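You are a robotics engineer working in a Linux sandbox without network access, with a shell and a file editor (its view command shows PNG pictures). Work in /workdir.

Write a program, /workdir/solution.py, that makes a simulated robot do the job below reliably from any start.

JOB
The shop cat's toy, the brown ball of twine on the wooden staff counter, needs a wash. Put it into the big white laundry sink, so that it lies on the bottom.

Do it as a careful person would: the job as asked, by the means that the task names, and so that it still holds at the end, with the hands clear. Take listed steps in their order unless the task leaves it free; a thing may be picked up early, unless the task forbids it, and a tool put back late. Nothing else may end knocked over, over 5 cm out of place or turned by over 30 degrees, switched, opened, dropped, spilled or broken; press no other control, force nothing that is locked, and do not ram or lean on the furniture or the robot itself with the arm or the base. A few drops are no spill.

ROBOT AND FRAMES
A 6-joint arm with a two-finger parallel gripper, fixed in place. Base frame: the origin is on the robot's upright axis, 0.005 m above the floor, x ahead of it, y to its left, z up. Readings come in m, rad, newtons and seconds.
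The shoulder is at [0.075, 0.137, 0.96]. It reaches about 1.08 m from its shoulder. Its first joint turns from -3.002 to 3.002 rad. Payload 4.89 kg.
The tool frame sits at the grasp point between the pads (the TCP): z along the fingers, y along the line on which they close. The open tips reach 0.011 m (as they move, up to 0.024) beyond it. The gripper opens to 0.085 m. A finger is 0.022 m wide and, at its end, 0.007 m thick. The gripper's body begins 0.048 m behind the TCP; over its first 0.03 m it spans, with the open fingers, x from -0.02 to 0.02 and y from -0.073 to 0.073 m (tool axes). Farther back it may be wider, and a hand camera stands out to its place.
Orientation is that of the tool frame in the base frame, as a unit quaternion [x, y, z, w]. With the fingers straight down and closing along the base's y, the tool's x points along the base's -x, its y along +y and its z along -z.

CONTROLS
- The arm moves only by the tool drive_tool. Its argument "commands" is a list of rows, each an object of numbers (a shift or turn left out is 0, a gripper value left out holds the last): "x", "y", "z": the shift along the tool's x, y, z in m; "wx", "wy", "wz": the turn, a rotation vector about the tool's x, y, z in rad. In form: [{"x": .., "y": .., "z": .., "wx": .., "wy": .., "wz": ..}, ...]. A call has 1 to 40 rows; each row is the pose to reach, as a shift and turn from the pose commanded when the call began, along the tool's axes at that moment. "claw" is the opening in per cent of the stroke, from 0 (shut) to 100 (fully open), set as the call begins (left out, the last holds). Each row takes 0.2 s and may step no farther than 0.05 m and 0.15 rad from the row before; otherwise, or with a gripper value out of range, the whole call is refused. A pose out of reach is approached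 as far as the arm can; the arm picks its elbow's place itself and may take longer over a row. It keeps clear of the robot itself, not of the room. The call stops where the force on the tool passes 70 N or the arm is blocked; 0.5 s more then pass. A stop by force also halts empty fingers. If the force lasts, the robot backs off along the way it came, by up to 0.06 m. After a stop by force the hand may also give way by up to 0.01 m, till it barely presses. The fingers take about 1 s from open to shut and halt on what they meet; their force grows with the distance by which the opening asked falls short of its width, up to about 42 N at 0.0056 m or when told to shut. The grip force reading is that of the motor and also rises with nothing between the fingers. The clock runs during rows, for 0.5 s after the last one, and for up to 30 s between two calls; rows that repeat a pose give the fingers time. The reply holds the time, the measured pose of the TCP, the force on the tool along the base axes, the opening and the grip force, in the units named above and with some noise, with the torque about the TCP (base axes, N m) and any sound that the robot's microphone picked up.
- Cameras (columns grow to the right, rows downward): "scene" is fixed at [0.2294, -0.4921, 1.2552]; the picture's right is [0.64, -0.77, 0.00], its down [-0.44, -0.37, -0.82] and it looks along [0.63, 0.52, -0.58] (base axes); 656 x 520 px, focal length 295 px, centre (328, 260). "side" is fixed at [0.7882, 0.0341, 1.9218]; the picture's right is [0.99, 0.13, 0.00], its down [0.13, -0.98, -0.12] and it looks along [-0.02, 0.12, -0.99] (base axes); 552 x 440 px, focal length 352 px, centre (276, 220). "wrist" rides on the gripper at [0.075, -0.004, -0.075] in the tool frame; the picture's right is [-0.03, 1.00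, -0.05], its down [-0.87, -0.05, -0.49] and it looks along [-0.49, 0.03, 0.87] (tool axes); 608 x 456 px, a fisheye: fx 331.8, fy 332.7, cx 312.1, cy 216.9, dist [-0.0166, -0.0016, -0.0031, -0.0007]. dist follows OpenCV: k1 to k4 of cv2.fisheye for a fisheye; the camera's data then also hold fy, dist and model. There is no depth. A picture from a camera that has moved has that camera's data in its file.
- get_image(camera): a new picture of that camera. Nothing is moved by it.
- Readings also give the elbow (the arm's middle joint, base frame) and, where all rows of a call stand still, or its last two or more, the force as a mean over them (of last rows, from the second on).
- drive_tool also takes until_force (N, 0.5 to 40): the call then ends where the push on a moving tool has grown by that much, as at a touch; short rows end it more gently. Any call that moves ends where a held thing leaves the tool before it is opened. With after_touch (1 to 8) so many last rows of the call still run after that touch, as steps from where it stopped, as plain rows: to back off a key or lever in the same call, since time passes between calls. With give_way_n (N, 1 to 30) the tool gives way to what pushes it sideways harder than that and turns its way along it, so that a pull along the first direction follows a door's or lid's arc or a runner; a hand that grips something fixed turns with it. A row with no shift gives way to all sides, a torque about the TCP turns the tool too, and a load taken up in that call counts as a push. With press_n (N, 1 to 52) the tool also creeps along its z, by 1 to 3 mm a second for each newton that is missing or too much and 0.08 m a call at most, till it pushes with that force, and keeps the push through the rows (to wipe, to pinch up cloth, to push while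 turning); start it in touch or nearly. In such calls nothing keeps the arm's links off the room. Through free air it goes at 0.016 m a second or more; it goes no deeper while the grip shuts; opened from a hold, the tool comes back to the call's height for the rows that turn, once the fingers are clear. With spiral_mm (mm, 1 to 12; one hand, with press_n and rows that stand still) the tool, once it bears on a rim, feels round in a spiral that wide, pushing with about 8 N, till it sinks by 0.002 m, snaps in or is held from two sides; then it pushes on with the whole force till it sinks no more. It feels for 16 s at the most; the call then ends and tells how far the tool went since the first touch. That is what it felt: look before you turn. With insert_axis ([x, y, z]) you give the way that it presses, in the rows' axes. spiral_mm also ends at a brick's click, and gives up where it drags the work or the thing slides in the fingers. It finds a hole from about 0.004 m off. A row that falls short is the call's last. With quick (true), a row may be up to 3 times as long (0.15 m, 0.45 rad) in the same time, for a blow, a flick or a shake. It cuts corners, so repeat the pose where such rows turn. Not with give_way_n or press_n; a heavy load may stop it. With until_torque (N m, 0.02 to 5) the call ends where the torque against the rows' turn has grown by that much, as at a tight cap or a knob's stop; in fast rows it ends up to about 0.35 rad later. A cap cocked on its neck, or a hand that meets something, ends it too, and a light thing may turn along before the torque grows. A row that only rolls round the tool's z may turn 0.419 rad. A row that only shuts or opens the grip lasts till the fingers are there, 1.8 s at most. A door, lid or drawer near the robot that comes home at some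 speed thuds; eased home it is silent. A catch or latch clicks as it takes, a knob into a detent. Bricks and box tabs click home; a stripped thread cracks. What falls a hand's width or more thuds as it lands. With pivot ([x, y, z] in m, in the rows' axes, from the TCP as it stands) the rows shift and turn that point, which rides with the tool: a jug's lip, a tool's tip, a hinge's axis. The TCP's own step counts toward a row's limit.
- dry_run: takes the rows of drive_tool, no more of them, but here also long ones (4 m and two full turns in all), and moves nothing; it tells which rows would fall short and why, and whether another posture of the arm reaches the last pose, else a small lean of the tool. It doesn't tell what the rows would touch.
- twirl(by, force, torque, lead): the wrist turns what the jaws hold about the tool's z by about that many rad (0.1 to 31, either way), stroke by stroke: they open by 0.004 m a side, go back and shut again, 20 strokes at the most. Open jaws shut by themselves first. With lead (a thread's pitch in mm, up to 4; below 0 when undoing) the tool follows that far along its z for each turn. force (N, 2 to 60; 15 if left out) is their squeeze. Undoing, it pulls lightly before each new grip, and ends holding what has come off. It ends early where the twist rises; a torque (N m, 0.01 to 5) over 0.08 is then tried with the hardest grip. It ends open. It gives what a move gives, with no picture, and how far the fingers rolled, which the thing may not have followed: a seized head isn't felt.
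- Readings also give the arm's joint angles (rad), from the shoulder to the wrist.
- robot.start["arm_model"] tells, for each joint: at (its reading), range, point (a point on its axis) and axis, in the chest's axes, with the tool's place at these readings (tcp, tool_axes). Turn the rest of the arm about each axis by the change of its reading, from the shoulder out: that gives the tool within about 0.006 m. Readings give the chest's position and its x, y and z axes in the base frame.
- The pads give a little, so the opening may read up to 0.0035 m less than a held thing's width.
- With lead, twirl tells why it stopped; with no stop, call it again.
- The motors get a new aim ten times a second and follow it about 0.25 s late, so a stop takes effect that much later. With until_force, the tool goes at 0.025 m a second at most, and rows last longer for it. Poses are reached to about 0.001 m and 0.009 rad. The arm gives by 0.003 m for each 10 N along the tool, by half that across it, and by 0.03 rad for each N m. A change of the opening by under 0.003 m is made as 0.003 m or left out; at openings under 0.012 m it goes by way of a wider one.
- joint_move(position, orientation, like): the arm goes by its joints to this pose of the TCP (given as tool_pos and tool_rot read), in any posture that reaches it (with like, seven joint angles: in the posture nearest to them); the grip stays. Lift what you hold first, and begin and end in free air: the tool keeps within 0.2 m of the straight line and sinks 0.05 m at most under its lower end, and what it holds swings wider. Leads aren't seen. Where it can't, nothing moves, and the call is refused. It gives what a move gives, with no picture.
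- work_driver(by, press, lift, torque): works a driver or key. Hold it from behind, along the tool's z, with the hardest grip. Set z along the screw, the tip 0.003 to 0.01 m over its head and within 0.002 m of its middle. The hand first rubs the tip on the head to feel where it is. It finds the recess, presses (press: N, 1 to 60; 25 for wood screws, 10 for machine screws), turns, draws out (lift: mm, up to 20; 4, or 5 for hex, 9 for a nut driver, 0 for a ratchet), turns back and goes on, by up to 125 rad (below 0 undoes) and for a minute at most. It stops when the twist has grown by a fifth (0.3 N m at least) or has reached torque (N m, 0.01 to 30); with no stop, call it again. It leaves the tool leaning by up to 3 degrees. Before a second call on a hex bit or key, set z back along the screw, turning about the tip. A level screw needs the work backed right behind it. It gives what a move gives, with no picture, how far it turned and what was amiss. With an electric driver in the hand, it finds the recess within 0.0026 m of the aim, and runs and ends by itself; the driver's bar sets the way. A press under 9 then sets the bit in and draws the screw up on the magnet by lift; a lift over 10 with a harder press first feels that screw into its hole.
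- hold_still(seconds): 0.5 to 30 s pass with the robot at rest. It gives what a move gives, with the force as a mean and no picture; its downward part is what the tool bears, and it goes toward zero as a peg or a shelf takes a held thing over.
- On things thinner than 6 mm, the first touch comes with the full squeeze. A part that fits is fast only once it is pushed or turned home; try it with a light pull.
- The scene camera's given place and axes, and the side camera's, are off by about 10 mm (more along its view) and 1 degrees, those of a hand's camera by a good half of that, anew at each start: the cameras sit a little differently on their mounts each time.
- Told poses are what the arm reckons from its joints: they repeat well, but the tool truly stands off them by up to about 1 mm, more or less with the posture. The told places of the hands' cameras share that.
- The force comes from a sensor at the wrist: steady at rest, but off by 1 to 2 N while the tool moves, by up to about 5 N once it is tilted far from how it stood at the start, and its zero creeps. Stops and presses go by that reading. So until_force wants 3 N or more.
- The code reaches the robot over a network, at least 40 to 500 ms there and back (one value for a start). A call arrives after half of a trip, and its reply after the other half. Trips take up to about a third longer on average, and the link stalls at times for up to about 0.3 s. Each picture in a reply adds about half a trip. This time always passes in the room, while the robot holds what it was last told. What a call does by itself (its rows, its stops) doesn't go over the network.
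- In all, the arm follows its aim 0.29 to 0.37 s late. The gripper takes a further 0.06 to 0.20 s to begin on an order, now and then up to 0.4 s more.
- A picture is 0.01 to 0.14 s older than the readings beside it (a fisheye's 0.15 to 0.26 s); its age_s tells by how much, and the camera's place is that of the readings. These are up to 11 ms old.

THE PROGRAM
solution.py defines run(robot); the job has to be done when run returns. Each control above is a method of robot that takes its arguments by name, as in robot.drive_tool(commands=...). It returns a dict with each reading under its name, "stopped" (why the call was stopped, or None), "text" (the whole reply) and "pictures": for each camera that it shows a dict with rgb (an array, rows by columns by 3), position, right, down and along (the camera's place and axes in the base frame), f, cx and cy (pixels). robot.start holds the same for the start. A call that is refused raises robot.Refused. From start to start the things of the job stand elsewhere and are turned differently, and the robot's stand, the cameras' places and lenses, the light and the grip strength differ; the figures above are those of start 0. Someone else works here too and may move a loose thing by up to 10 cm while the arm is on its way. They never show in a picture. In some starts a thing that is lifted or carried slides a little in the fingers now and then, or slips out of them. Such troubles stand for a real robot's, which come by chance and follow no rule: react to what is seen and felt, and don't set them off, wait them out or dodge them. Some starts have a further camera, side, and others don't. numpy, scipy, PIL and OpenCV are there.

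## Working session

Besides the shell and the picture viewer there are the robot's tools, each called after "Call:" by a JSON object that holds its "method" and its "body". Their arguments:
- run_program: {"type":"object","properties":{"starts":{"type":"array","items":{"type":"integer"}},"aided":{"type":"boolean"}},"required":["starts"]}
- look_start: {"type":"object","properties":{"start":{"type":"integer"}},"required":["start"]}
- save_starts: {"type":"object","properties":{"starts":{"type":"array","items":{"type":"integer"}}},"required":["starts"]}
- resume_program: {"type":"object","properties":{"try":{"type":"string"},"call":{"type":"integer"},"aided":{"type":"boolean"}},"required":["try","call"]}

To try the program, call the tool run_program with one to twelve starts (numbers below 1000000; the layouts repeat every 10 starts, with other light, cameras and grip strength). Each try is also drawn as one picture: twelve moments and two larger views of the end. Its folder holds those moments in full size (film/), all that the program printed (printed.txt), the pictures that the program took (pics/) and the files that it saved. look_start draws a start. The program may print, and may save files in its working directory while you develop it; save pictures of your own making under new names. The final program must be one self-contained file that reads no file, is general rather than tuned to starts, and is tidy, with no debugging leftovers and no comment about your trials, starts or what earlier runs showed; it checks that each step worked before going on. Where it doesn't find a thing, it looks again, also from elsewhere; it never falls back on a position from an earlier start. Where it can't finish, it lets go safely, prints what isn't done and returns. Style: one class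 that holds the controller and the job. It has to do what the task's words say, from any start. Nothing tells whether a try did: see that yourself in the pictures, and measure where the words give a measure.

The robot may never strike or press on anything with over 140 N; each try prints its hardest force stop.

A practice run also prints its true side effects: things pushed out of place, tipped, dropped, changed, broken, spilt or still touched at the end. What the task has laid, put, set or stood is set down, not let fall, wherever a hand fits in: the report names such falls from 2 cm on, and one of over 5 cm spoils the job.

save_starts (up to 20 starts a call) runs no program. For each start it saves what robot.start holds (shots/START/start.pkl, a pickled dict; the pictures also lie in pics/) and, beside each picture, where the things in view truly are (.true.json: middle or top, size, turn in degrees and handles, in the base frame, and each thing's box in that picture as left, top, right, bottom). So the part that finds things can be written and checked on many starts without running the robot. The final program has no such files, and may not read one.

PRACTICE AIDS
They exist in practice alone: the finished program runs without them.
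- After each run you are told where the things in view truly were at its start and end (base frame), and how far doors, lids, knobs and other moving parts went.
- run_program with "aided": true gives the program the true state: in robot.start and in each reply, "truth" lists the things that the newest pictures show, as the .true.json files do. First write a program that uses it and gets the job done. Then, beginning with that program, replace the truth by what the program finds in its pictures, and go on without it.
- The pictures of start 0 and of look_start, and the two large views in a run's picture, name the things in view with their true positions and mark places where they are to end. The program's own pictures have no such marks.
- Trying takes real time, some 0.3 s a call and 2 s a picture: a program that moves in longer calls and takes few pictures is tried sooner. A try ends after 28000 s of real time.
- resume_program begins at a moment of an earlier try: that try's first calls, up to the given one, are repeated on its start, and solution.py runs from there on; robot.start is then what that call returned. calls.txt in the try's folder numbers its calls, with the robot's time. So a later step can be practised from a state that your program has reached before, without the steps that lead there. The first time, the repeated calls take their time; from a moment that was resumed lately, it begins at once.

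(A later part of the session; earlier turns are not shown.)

View /workdir/v/scene.png

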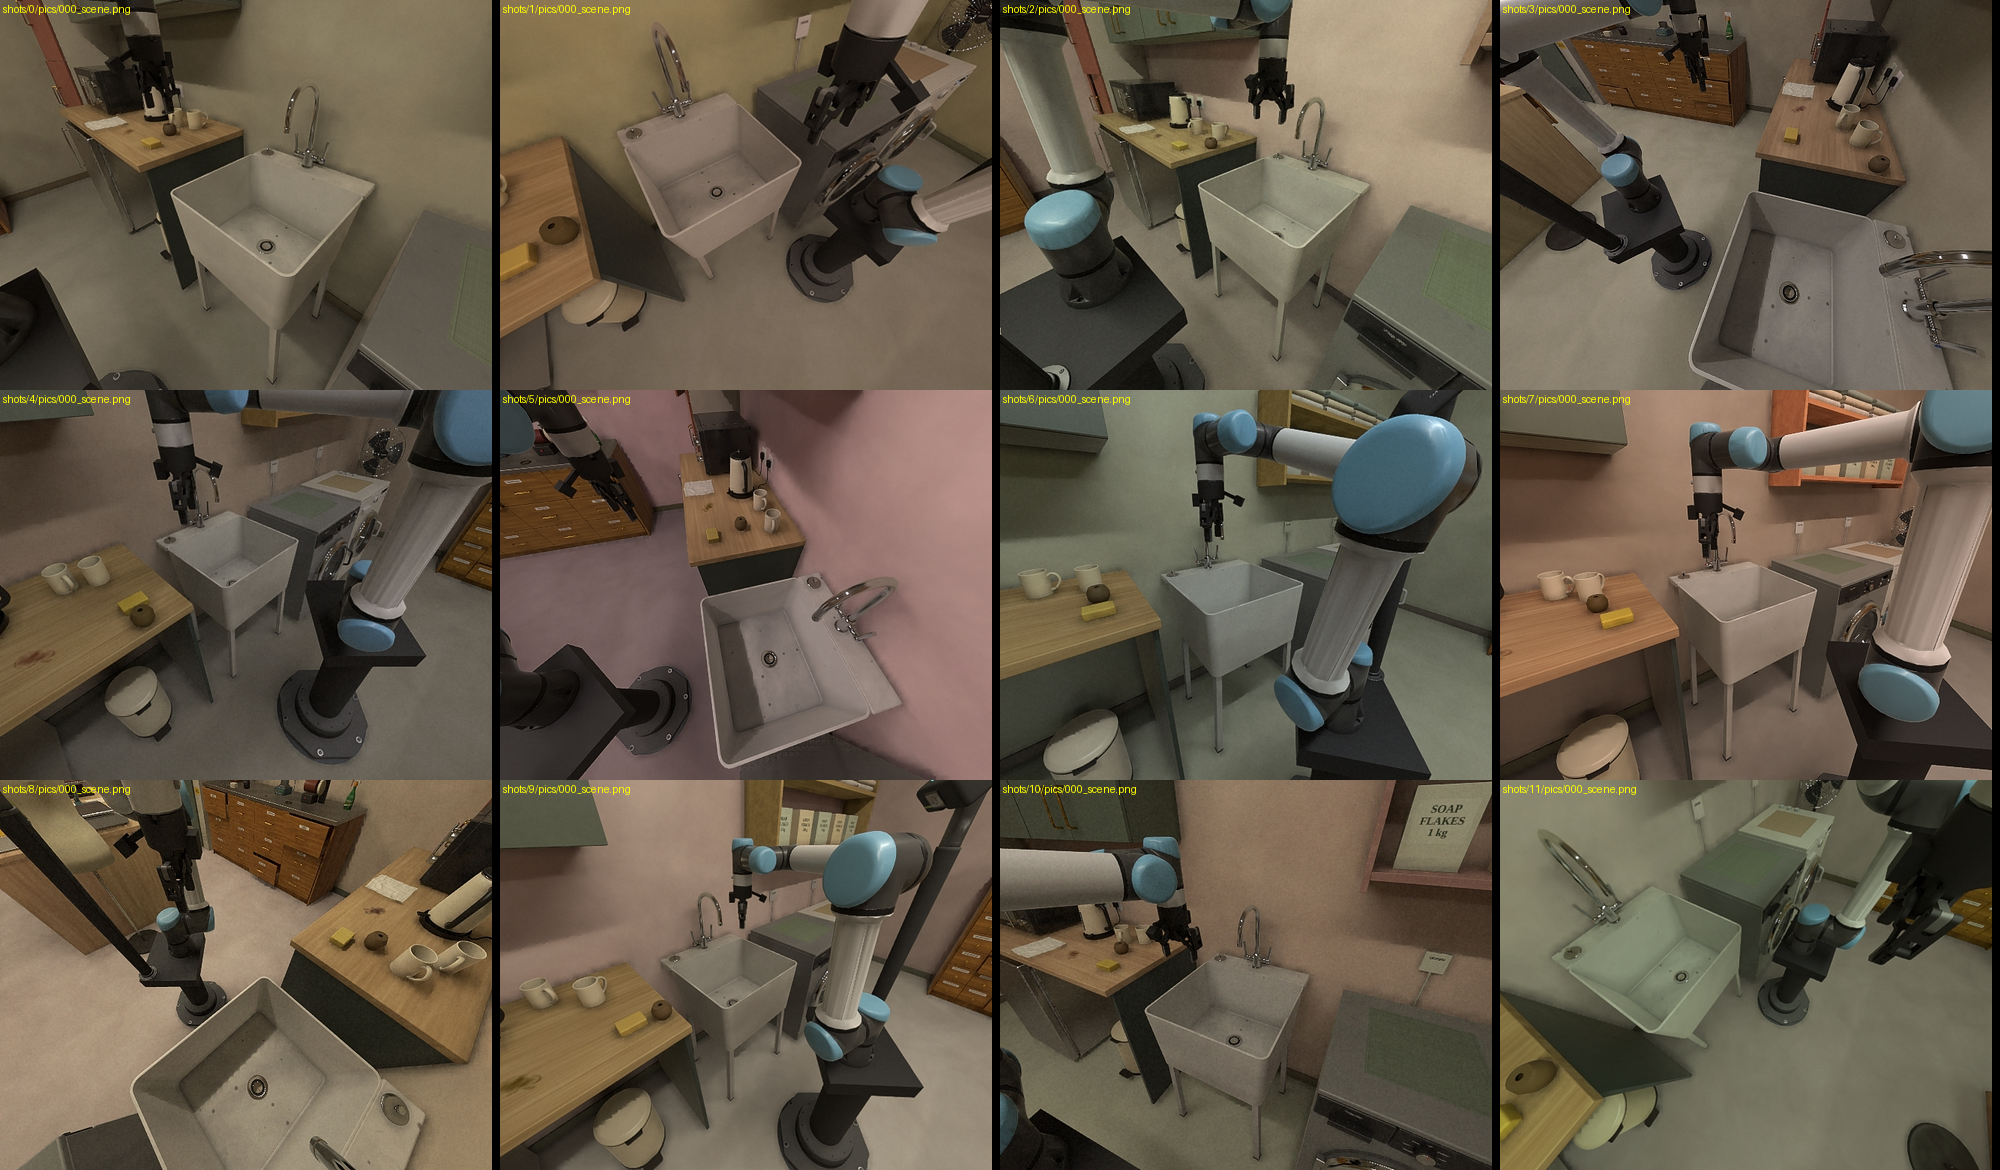

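View /workdir/v/side.png

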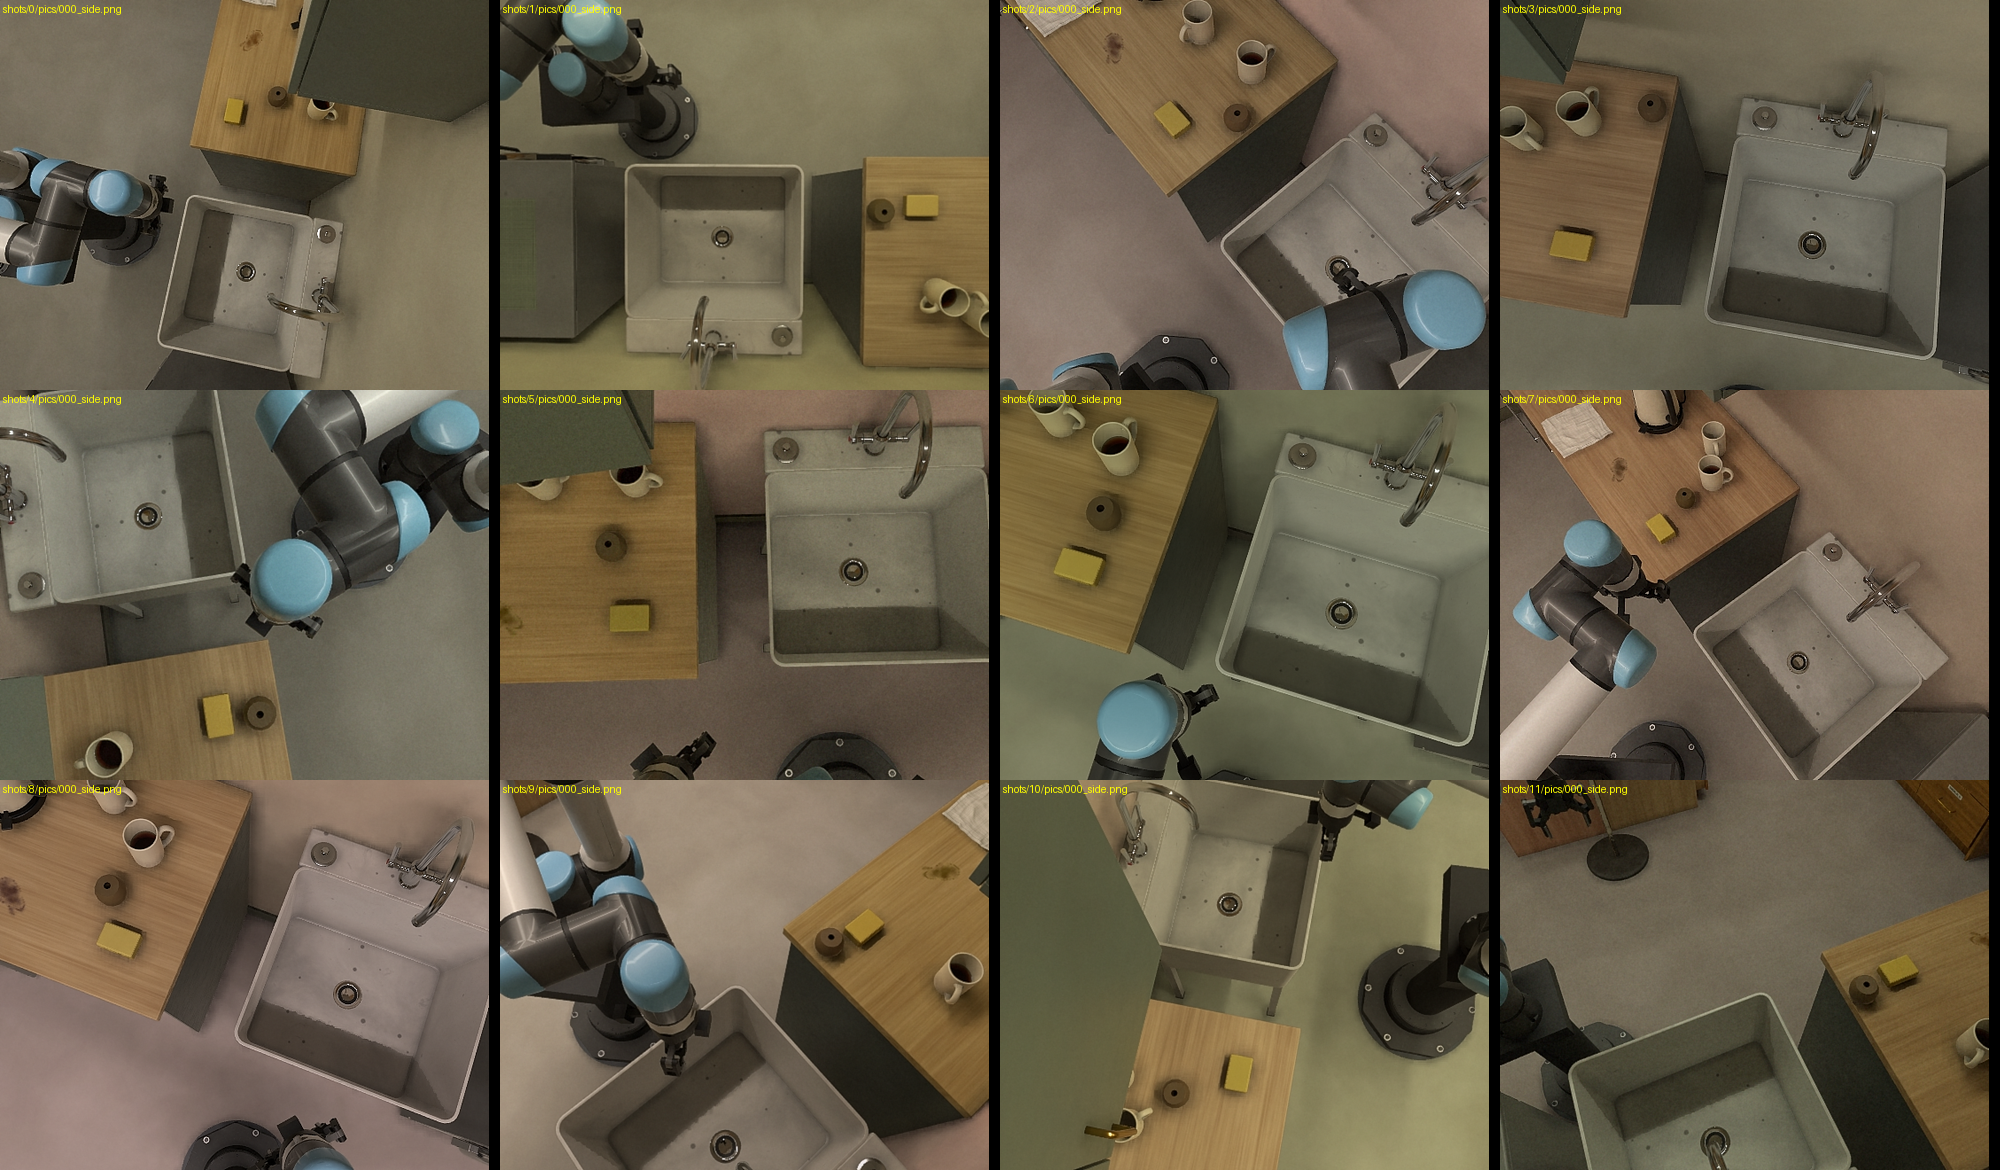

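View /workdir/v/wrist.png

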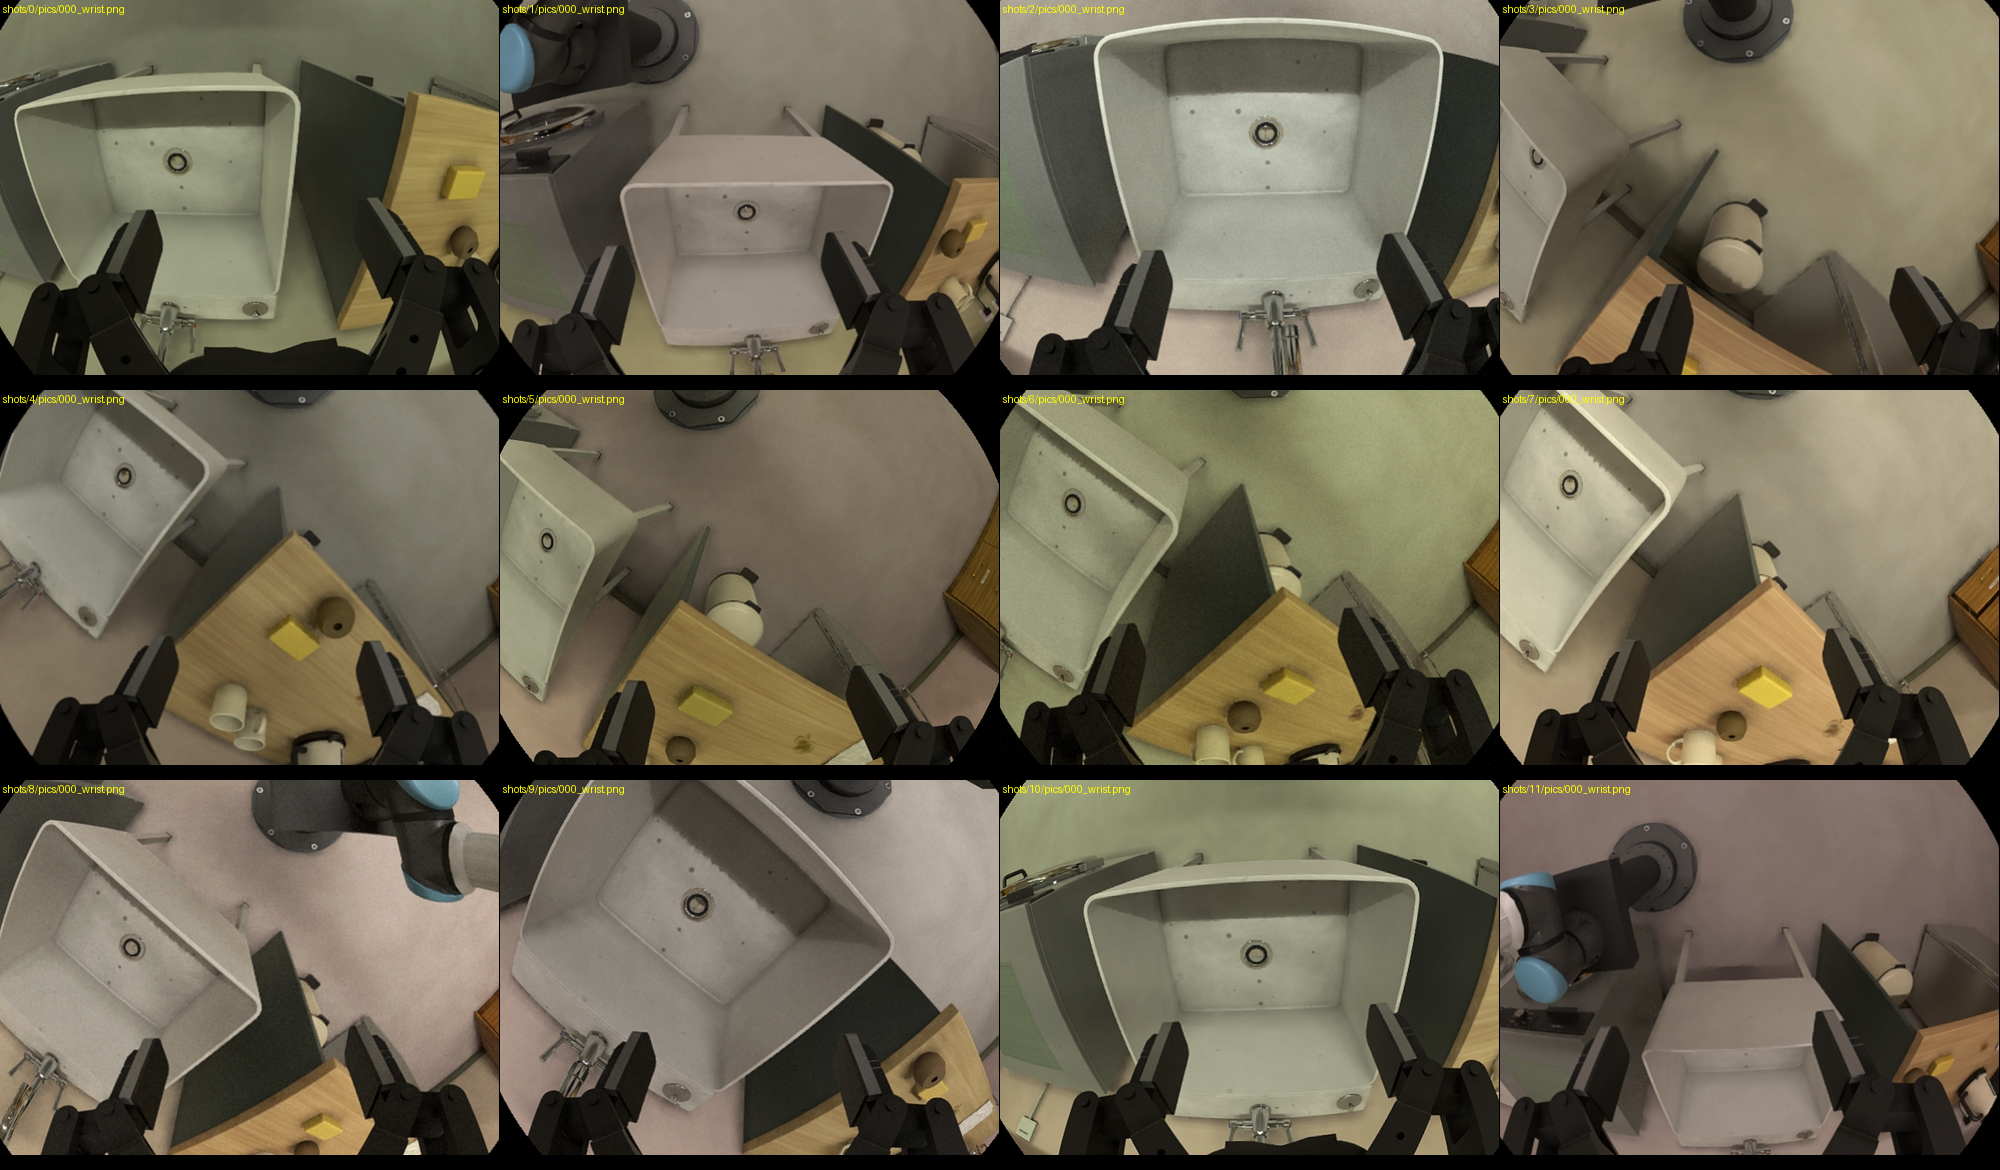

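Call:
{"method": "save_starts", "body": {"starts": [120,231,342,453,564,675,786,897,908,1019,50020,60021,70022,80023,90024,100025,200026,300027,400028,999999]}}

```text
shots/120: start.pkl, pics/000_scene.true.json, pics/000_wrist.true.json, pics/000_side.true.json
shots/231: start.pkl, pics/000_scene.true.json, pics/000_wrist.true.json, pics/000_side.true.json
shots/342: start.pkl, pics/000_scene.true.json, pics/000_wrist.true.json, pics/000_side.true.json
shots/453: start.pkl, pics/000_scene.true.json, pics/000_wrist.true.json, pics/000_side.true.json
shots/564: start.pkl, pics/000_scene.true.json, pics/000_wrist.true.json, pics/000_side.true.json
shots/675: start.pkl, pics/000_scene.true.json, pics/000_wrist.true.json, pics/000_side.true.json
shots/786: start.pkl, pics/000_scene.true.json, pics/000_wrist.true.json, pics/000_side.true.json
shots/897: start.pkl, pics/000_scene.true.json, pics/000_wrist.true.json, pics/000_side.true.json
shots/908: start.pkl, pics/000_scene.true.json, pics/000_wrist.true.json, pics/000_side.true.json
shots/1019: start.pkl, pics/000_scene.true.json, pics/000_wrist.true.json, pics/000_side.true.json
shots/50020: start.pkl, pics/000_scene.true.json, pics/000_wrist.true.json, pics/000_side.true.json
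shots/60021: start.pkl, pics/000_scene.true.json, pics/000_wrist.true.json, pics/000_side.true.json
shots/70022: start.pkl, pics/000_scene.true.json, pics/000_wrist.true.json, pics/000_side.true.json
shots/80023: start.pkl, pics/000_scene.true.json, pics/000_wrist.true.json, pics/000_side.true.json
shots/90024: start.pkl, pics/000_scene.true.json, pics/000_wrist.true.json, pics/000_side.true.json
shots/100025: start.pkl, pics/000_scene.true.json, pics/000_wrist.true.json, pics/000_side.true.json
shots/200026: start.pkl, pics/000_scene.true.json, pics/000_wrist.true.json, pics/000_side.true.json
shots/300027: start.pkl, pics/000_scene.true.json, pics/000_wrist.true.json, pics/000_side.true.json
shots/400028: start.pkl, pics/000_scene.true.json, pics/000_wrist.true.json, pics/000_side.true.json
shots/999999: start.pkl, pics/000_scene.true.json, pics/000_wrist.true.json, pics/000_side.true.json
```

```bash
cd /workdir; cat > crops.py <<'E'
import json,glob
from PIL import Image
M=Image.new('RGB',(1600,800));k=0
for i in range(20):
    for c in ('scene','wrist','side'):
        for t in json.load(open(f'shots/{i}/pics/000_{c}.true.json'))['things']:
            if t['name'].startswith('ball') and 'box' in t:
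                l,tp,r,b=t['box']
                if r-l<34 or k>=32: continue
                cx,cy=(l+r)//2,(tp+b)//2;h=int((r-l)*0.8)
                M.paste(Image.open(f'shots/{i}/pics/000_{c}.png').crop((cx-h,cy-h,cx+h,cy+h)).resize((200,200),Image.BICUBIC),((k%8)*200,(k//8)*200));k+=1
M.save('v/crops.png')
E
python3 crops.py
```

```text
(no output)
```

View /workdir/v/crops.png

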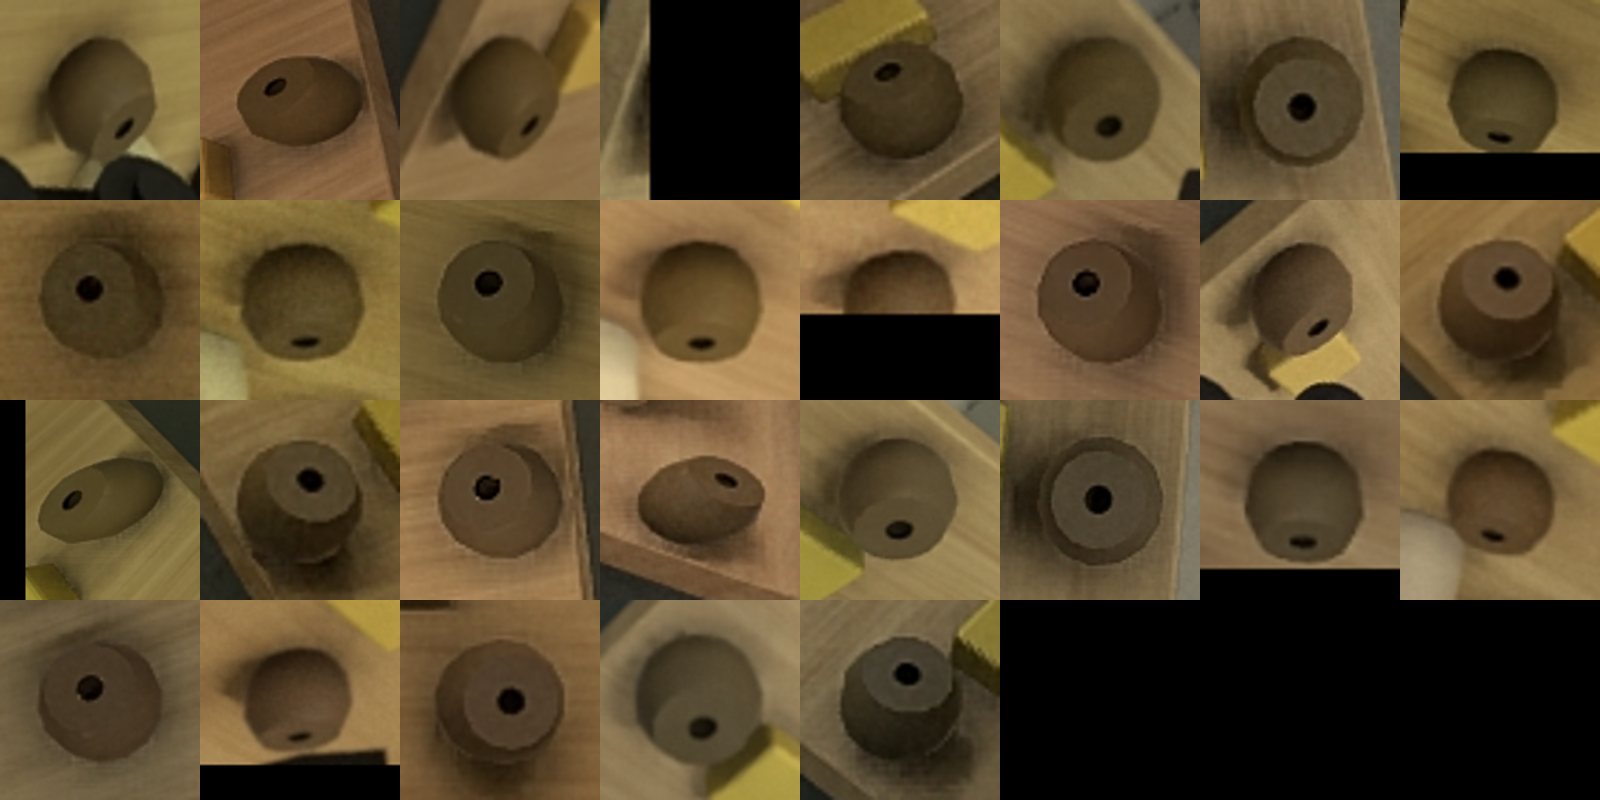

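```bash
cd /workdir; cat > dev.py <<'E'
import pickle,json,glob,os,numpy as np,cv2
def starts(): return sorted(int(os.path.basename(p)) for p in glob.glob('/workdir/shots/*'))
def load(i):
    d=pickle.load(open(f'/workdir/shots/{i}/start.pkl','rb'))
    T={}
    for f in glob.glob(f'/workdir/shots/{i}/pics/*.true.json'):
        for t in json.load(open(f))['things']: T[t['name']]=t
    return d,T
def frame(T):
    t=T['laundry tub inside'];a=np.radians(t['yaw']);s=t['size'][0]/0.5
    R=np.array([[np.cos(a),-np.sin(a),0],[np.sin(a),np.cos(a),0],[0,0,1]])
    return np.array(t['top']),R,s
def proj(p,X):
    A=np.array([p['right'],p['down'],p['along']]);c=(np.asarray(X)-p['position'])@A.T
    if p.get('model')=='fisheye':
        r=np.hypot(c[...,0],c[...,1])+1e-12;th=np.arctan2(r,c[...,2]);k=p['dist']
        d=th*(1+k[0]*th**2+k[1]*th**4+k[2]*th**6+k[3]*th**8)/r
    else: d=1/np.maximum(c[...,2],1e-6)
    return np.stack([p['cx']+p['f']*c[...,0]*d,p['cy']+p.get('fy',p['f'])*c[...,1]*d],-1)
E
python3 - <<'E'
from dev import *
np.set_printoptions(precision=3,suppress=True)
names=set()
for i in starts():
    d,T=load(i);o,R,s=frame(T);names|=set(T)
    L=lambda p:(np.array(p)-o)@R/s
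    print(i,round(s,3),T['laundry tub inside']['yaw'],'base',L([0.06,0,0]),'ball',L(T['ball of twine']['centre']),np.array(T['ball of twine']['size'])/s,round((T['ball of twine']['foot_top_z'][0]-o[2])/s,4), 'tcp',L(d['tool_pos']), np.array(d['joint angles']))
    if 'tap spout' in T and i<12: t=T['tap spout'];print('   tap',L(t['centre']),L(t['handles'][0]),L(t['pivot']))
print(names)
E
```

```text
0 0.952 -94.0 base [-0.075 -0.751 -0.541] ball [-0.676  0.017  0.395] [0.07  0.07  0.056] 0.3666 tcp [-0.194 -0.238  0.628] [-0.112 -0.019  0.     1.665  1.648  1.571 -0.113]
1 1.076 -93.0 base [ 0.407 -0.494 -0.545] ball [-0.478 -0.105  0.395] [0.071 0.071 0.055] 0.3671 tcp [ 0.089 -0.384  0.643] [ 0.806 -0.298  0.     1.466  1.169  1.571  0.806]
2 0.95 -93.0 base [-0.036 -0.694 -0.548] ball [-0.484  0.006  0.394] [0.073 0.073 0.052] 0.3674 tcp [ 0.036 -0.13   0.637] [-0.431  0.077  0.     1.534  1.611  1.571 -0.431]
   tap [-0.001  0.222  0.576] [-0.001  0.112  0.54 ] [-0.002  0.299  0.398]
3 1.038 -138.0 base [-0.14  -0.697 -0.544] ball [-0.486  0.238  0.392] [0.067 0.067 0.051] 0.3671 tcp [-0.471 -0.501  0.603] [-0.145 -0.265  0.     1.676  1.41   1.571 -0.145]
4 0.938 -134.0 base [-0.078 -0.695 -0.543] ball [-0.604 -0.216  0.396] [0.072 0.072 0.055] 0.3678 tcp [-0.396 -0.266  0.694] [-0.401 -0.021  0.     1.55   1.529  1.571 -0.4  ]
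5 0.934 -131.0 base [-0.029 -0.746 -0.545] ball [-0.635  0.041  0.395] [0.069 0.069 0.056] 0.3672 tcp [-0.453 -0.388  0.647] [-0.106  0.023  0.     1.623  1.648  1.571 -0.105]
6 1.074 -133.0 base [-0.147 -0.696 -0.547] ball [-0.584 -0.001  0.394] [0.07  0.07  0.054] 0.3669 tcp [-0.283 -0.331  0.615] [-0.719 -0.188  0.     1.47   1.281  1.574 -0.719]
7 0.978 -140.0 base [-0.059 -0.737 -0.543] ball [-0.635  0.     0.393] [0.063 0.063 0.051] 0.3671 tcp [-0.337 -0.286  0.603] [-0.583  0.019  0.     1.607  1.627  1.571 -0.583]
8 1.08 -139.0 base [-0.129 -0.686 -0.541] ball [-0.66  -0.024  0.394] [0.07  0.07  0.056] 0.3667 tcp [-0.108 -0.364  0.651] [-1.316 -0.323  0.     1.459  1.138  1.569 -1.309]
9 0.978 -133.0 base [-0.059 -0.684 -0.543] ball [-0.494 -0.151  0.394] [0.07  0.07  0.053] 0.3671 tcp [-0.056 -0.121  0.603] [-1.002  0.099  0.     1.522  1.621  1.571 -1.002]
   tap [-0.002  0.222  0.576] [-0.001  0.111  0.539] [-0.002  0.299  0.397]
10 0.952 -94.0 base [-0.075 -0.751 -0.541] ball [-0.676  0.017  0.395] [0.07  0.07  0.056] 0.3666 tcp [-0.029 -0.226  0.617] [-0.428 -0.016  0.     1.689  1.676  1.571 -0.429]
   tap [-0.002  0.223  0.576] [-0.001  0.112  0.539] [-0.002  0.3    0.397]
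11 1.076 -93.0 base [ 0.407 -0.494 -0.545] ball [-0.478 -0.105  0.395] [0.071 0.071 0.055] 0.3671 tcp [ 0.057 -0.624  0.673] [ 1.534 -0.173  0.     1.286  1.114  1.571  1.538]
12 0.95 -93.0 base [-0.036 -0.694 -0.548] ball [-0.484  0.006  0.394] [0.073 0.073 0.052] 0.3674 tcp [ 0.178 -0.206  0.666] [-0.733 -0.009  0.     1.552  1.543  1.571 -0.733]
13 1.038 -138.0 base [-0.141 -0.696 -0.544] ball [-0.486  0.238  0.392] [0.067 0.067 0.051] 0.3671 tcp [ 0.074 -0.292  0.603] [-1.611 -0.08   0.     1.525  1.447  1.571 -1.609]
14 0.938 -134.0 base [-0.078 -0.695 -0.543] ball [-0.605 -0.215  0.396] [0.072 0.072 0.055] 0.3678 tcp [-0.425 -0.339  0.629] [-0.288 -0.103  0.     1.782  1.681  1.571 -0.286]
15 0.934 -131.0 base [-0.029 -0.746 -0.545] ball [-0.635  0.041  0.395] [0.069 0.069 0.056] 0.3672 tcp [-0.364 -0.405  0.686] [-0.243 -0.157  0.     1.696  1.541  1.571 -0.243]
16 1.074 -133.0 base [-0.147 -0.696 -0.547] ball [-0.584 -0.001  0.394] [0.07  0.07  0.054] 0.3669 tcp [-0.336 -0.456  0.679] [-0.503 -0.335  0.     1.379  1.045  1.571 -0.504]
17 0.978 -140.0 base [-0.059 -0.737 -0.543] ball [-0.635  0.     0.393] [0.063 0.063 0.051] 0.3671 tcp [-0.534 -0.426  0.651] [-0.126  0.112  0.     1.389  1.499  1.567 -0.127]
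18 1.08 -139.0 base [-0.129 -0.686 -0.541] ball [-0.66  -0.024  0.394] [0.07  0.07  0.056] 0.3667 tcp [-0.246 -0.224  0.591] [-0.869  0.033  0.     1.335  1.367  1.571 -0.869]
19 0.978 -133.0 base [-0.059 -0.684 -0.543] ball [-0.494 -0.151  0.394] [0.07  0.07  0.053] 0.3671 tcp [-0.347 -0.26   0.679] [-0.424 -0.014  0.     1.452  1.438  1.571 -0.422]
120 0.952 -94.0 base [-0.075 -0.751 -0.541] ball [-0.676  0.017  0.395] [0.07  0.07  0.056] 0.3666 tcp [-0.439 -0.361  0.673] [ 0.415 -0.005  0.     1.543  1.538  1.571  0.415]
231 1.076 -93.0 base [ 0.407 -0.494 -0.545] ball [-0.478 -0.105  0.395] [0.071 0.071 0.055] 0.3671 tcp [ 0.072 -0.267  0.622] [ 0.609 -0.141  0.     1.412  1.271  1.571  0.609]
342 0.95 -93.0 base [-0.036 -0.694 -0.548] ball [-0.484  0.006  0.394] [0.073 0.073 0.052] 0.3674 tcp [ 0.202 -0.217  0.714] [-0.784  0.003  0.     1.424  1.428  1.571 -0.784]
453 1.038 -138.0 base [-0.141 -0.696 -0.544] ball [-0.486  0.238  0.392] [0.067 0.067 0.051] 0.3671 tcp [-0.099 -0.195  0.619] [-1.182  0.044  0.     1.361  1.405  1.571 -1.18 ]
564 0.938 -134.0 base [-0.078 -0.695 -0.543] ball [-0.605 -0.215  0.396] [0.072 0.072 0.055] 0.3678 tcp [-0.363 -0.205  0.64 ] [-0.496  0.058  0.     1.597  1.653  1.573 -0.496]
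675 0.934 -131.0 base [-0.029 -0.746 -0.545] ball [-0.635  0.041  0.395] [0.069 0.069 0.056] 0.3672 tcp [-0.584 -0.5    0.666] [0.201 0.14  0.    1.449 1.588 1.571 0.199]
786 1.074 -133.0 base [-0.147 -0.696 -0.547] ball [-0.585 -0.002  0.394] [0.07  0.07  0.054] 0.3669 tcp [-0.391 -0.359  0.602] [-0.429 -0.129  0.     1.456  1.326  1.571 -0.429]
897 0.978 -140.0 base [-0.059 -0.737 -0.543] ball [-0.635  0.     0.393] [0.063 0.063 0.051] 0.3671 tcp [ 0.04  -0.205  0.671] [-1.312  0.052  0.     1.405  1.457  1.571 -1.314]
908 1.08 -139.0 base [-0.129 -0.686 -0.541] ball [-0.66  -0.024  0.394] [0.07  0.07  0.056] 0.3667 tcp [-0.057 -0.284  0.609] [-1.34  -0.138  0.     1.443  1.306  1.571 -1.34 ]
1019 0.978 -133.0 base [-0.059 -0.684 -0.543] ball [-0.494 -0.151  0.394] [0.07  0.07  0.053] 0.3671 tcp [-0.261 -0.21   0.613] [-0.618 -0.016  0.     1.618  1.604  1.569 -0.616]
50020 0.952 -94.0 base [-0.075 -0.751 -0.541] ball [-0.676  0.017  0.395] [0.07  0.07  0.056] 0.3666 tcp [-0.601 -0.516  0.66 ] [0.834 0.094 0.    1.473 1.567 1.571 0.836]
60021 1.076 -93.0 base [ 0.407 -0.494 -0.545] ball [-0.479 -0.106  0.395] [0.071 0.071 0.055] 0.3671 tcp [ 0.189 -0.265  0.679] [ 0.302 -0.307  0.     1.363  1.058  1.571  0.302]
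70022 0.95 -93.0 base [-0.036 -0.694 -0.548] ball [-0.484  0.006  0.394] [0.073 0.073 0.052] 0.3674 tcp [-0.063 -0.168  0.687] [-0.272 -0.021  0.     1.513  1.492  1.571 -0.272]
80023 1.038 -138.0 base [-0.14  -0.697 -0.544] ball [-0.486  0.238  0.392] [0.067 0.067 0.051] 0.3671 tcp [-0.112 -0.279  0.657] [-1.218 -0.148  0.     1.438  1.29   1.571 -1.22 ]
90024 0.938 -134.0 base [-0.078 -0.695 -0.543] ball [-0.605 -0.215  0.396] [0.072 0.072 0.055] 0.3678 tcp [-0.423 -0.433  0.711] [-0.185 -0.253  0.     1.705  1.452  1.571 -0.185]
100025 0.934 -131.0 base [-0.029 -0.746 -0.545] ball [-0.635  0.041  0.395] [0.069 0.069 0.056] 0.3672 tcp [-0.009 -0.153  0.662] [-0.993  0.106  0.     1.497  1.604  1.571 -0.993]
200026 1.074 -133.0 base [-0.147 -0.696 -0.547] ball [-0.585 -0.002  0.394] [0.07  0.07  0.054] 0.3669 tcp [-0.193 -0.385  0.682] [-1.012 -0.309  0.     1.353  1.044  1.571 -1.012]
300027 0.978 -140.0 base [-0.059 -0.737 -0.543] ball [-0.635  0.     0.393] [0.063 0.063 0.051] 0.3671 tcp [ 0.047 -0.206  0.635] [-1.326  0.047  0.     1.499  1.548  1.571 -1.323]
400028 1.08 -139.0 base [-0.129 -0.686 -0.541] ball [-0.66  -0.024  0.394] [0.07  0.07  0.056] 0.3667 tcp [-0.399 -0.545  0.678] [-0.183 -0.332  0.     1.379  1.047  1.571 -0.183]
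999999 0.978 -133.0 base [-0.059 -0.684 -0.543] ball [-0.494 -0.151  0.394] [0.07  0.07  0.053] 0.3671 tcp [ 0.035 -0.236  0.685] [-1.26  -0.141  0.     1.553  1.41   1.569 -1.262]
{'tap spout', 'sponge', 'ball of twine', 'laundry tub inside'}
```

```bash
cd /workdir; cat > rect.py <<'E'
from dev import *
def rect(p,T,z,u0,u1,v0,v1,res):
    o,R,s=frame(T)
    U,V=np.meshgrid(np.arange(u0,u1,res),np.arange(v1,v0,-res))
    X=o+s*np.stack([U,V,np.full_like(U,z)],-1)@R.T
    px=proj(p,X).astype(np.float32)
    im=cv2.remap(p['rgb'].astype(np.float32),px[...,0],px[...,1],cv2.INTER_LINEAR,borderValue=(np.nan,)*3)
    return im
def grid(im,u0,u1,v0,v1,res):
    im=np.ascontiguousarray(np.nan_to_num(im).clip(0,255).astype(np.uint8))
    for u in np.arange(np.ceil(u0*10),u1*10)/10:
        for v in np.arange(np.ceil(v0*10),v1*10)/10:
            cv2.drawMarker(im,(round((u-u0)/res),round((v1-v)/res)),(0,255,255) if abs(u)>.01 and abs(v)>.01 else (255,0,0),cv2.MARKER_CROSS,5)
    return im
if __name__=='__main__':
    out=[]
    for z in (0,0.33,0.35,0.367):
        a=(-1.2,0.7,-0.45,0.5,0.002)
        ims=[]
        for i in starts():
            d,T=load(i)
            for c in ('side','wrist'): ims.append(rect(d['pictures'][c],T,z,*a))
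        out.append(grid(np.nanmedian(ims,0)*1.5,*a))
    cv2.imwrite('v/rect.png',np.vstack([np.hstack(out[:2]),np.hstack(out[2:])])[...,::-1])
E
python3 rect.py 2>/dev/null
```

```text
(no output)
```

View /workdir/v/rect.png

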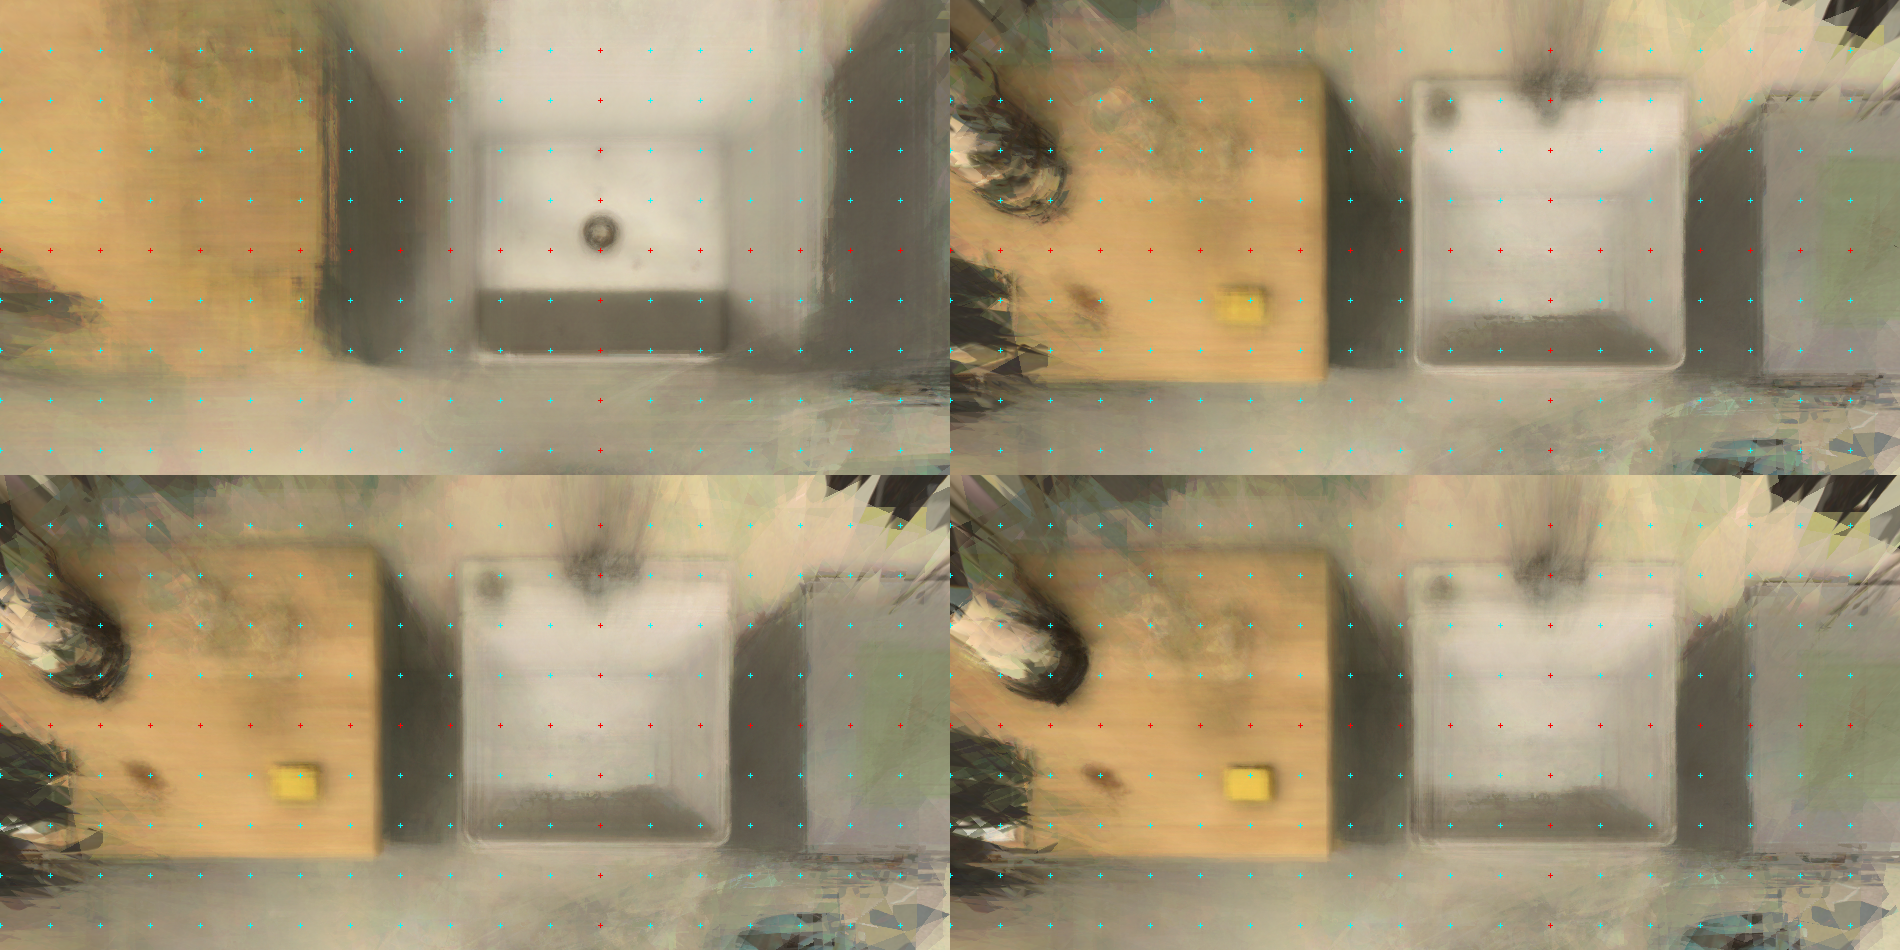

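```bash
cd /workdir; cat > rect2.py <<'E'
from dev import *
from rect import grid
def plane(p,T,fn,a0,a1,b0,b1,res):
    o,R,s=frame(T)
    U,V=np.meshgrid(np.arange(a0,a1,res),np.arange(b1,b0,-res))
    X=o+s*np.stack(fn(U,V),-1)@R.T
    px=proj(p,X).astype(np.float32)
    im=cv2.remap(p['rgb'].astype(np.float32),px[...,0],px[...,1],cv2.INTER_LINEAR,borderValue=(np.nan,)*3)
    return im/np.median(p['rgb'])*110
D=[load(i) for i in starts()]
out=[]
for v in (0.02,0.12,0.355):
    a=(-1.5,1.3,0.2,1.4,0.003)
    out.append(grid(np.nanmedian([plane(d['pictures']['scene'],T,lambda U,V:(U,U*0+v,V),*a) for d,T in D],0),*a))
o2=[]
for u in (-0.68,0.0,0.45):
    a=(-0.4,0.5,0.2,1.4,0.003)
    o2.append(grid(np.nanmedian([plane(d['pictures']['scene'],T,lambda U,V:(U*0+u,U,V),*a) for d,T in D],0),*a))
o2=np.hstack(o2);o2=np.pad(o2,((0,0),(0,out[0].shape[1]-o2.shape[1]),(0,0)))
cv2.imwrite('v/rect.png',np.vstack([np.hstack(out[:2]),np.hstack([out[2],o2])])[...,::-1])
E
python3 rect2.py 2>/dev/null
```

```text
(no output)
```

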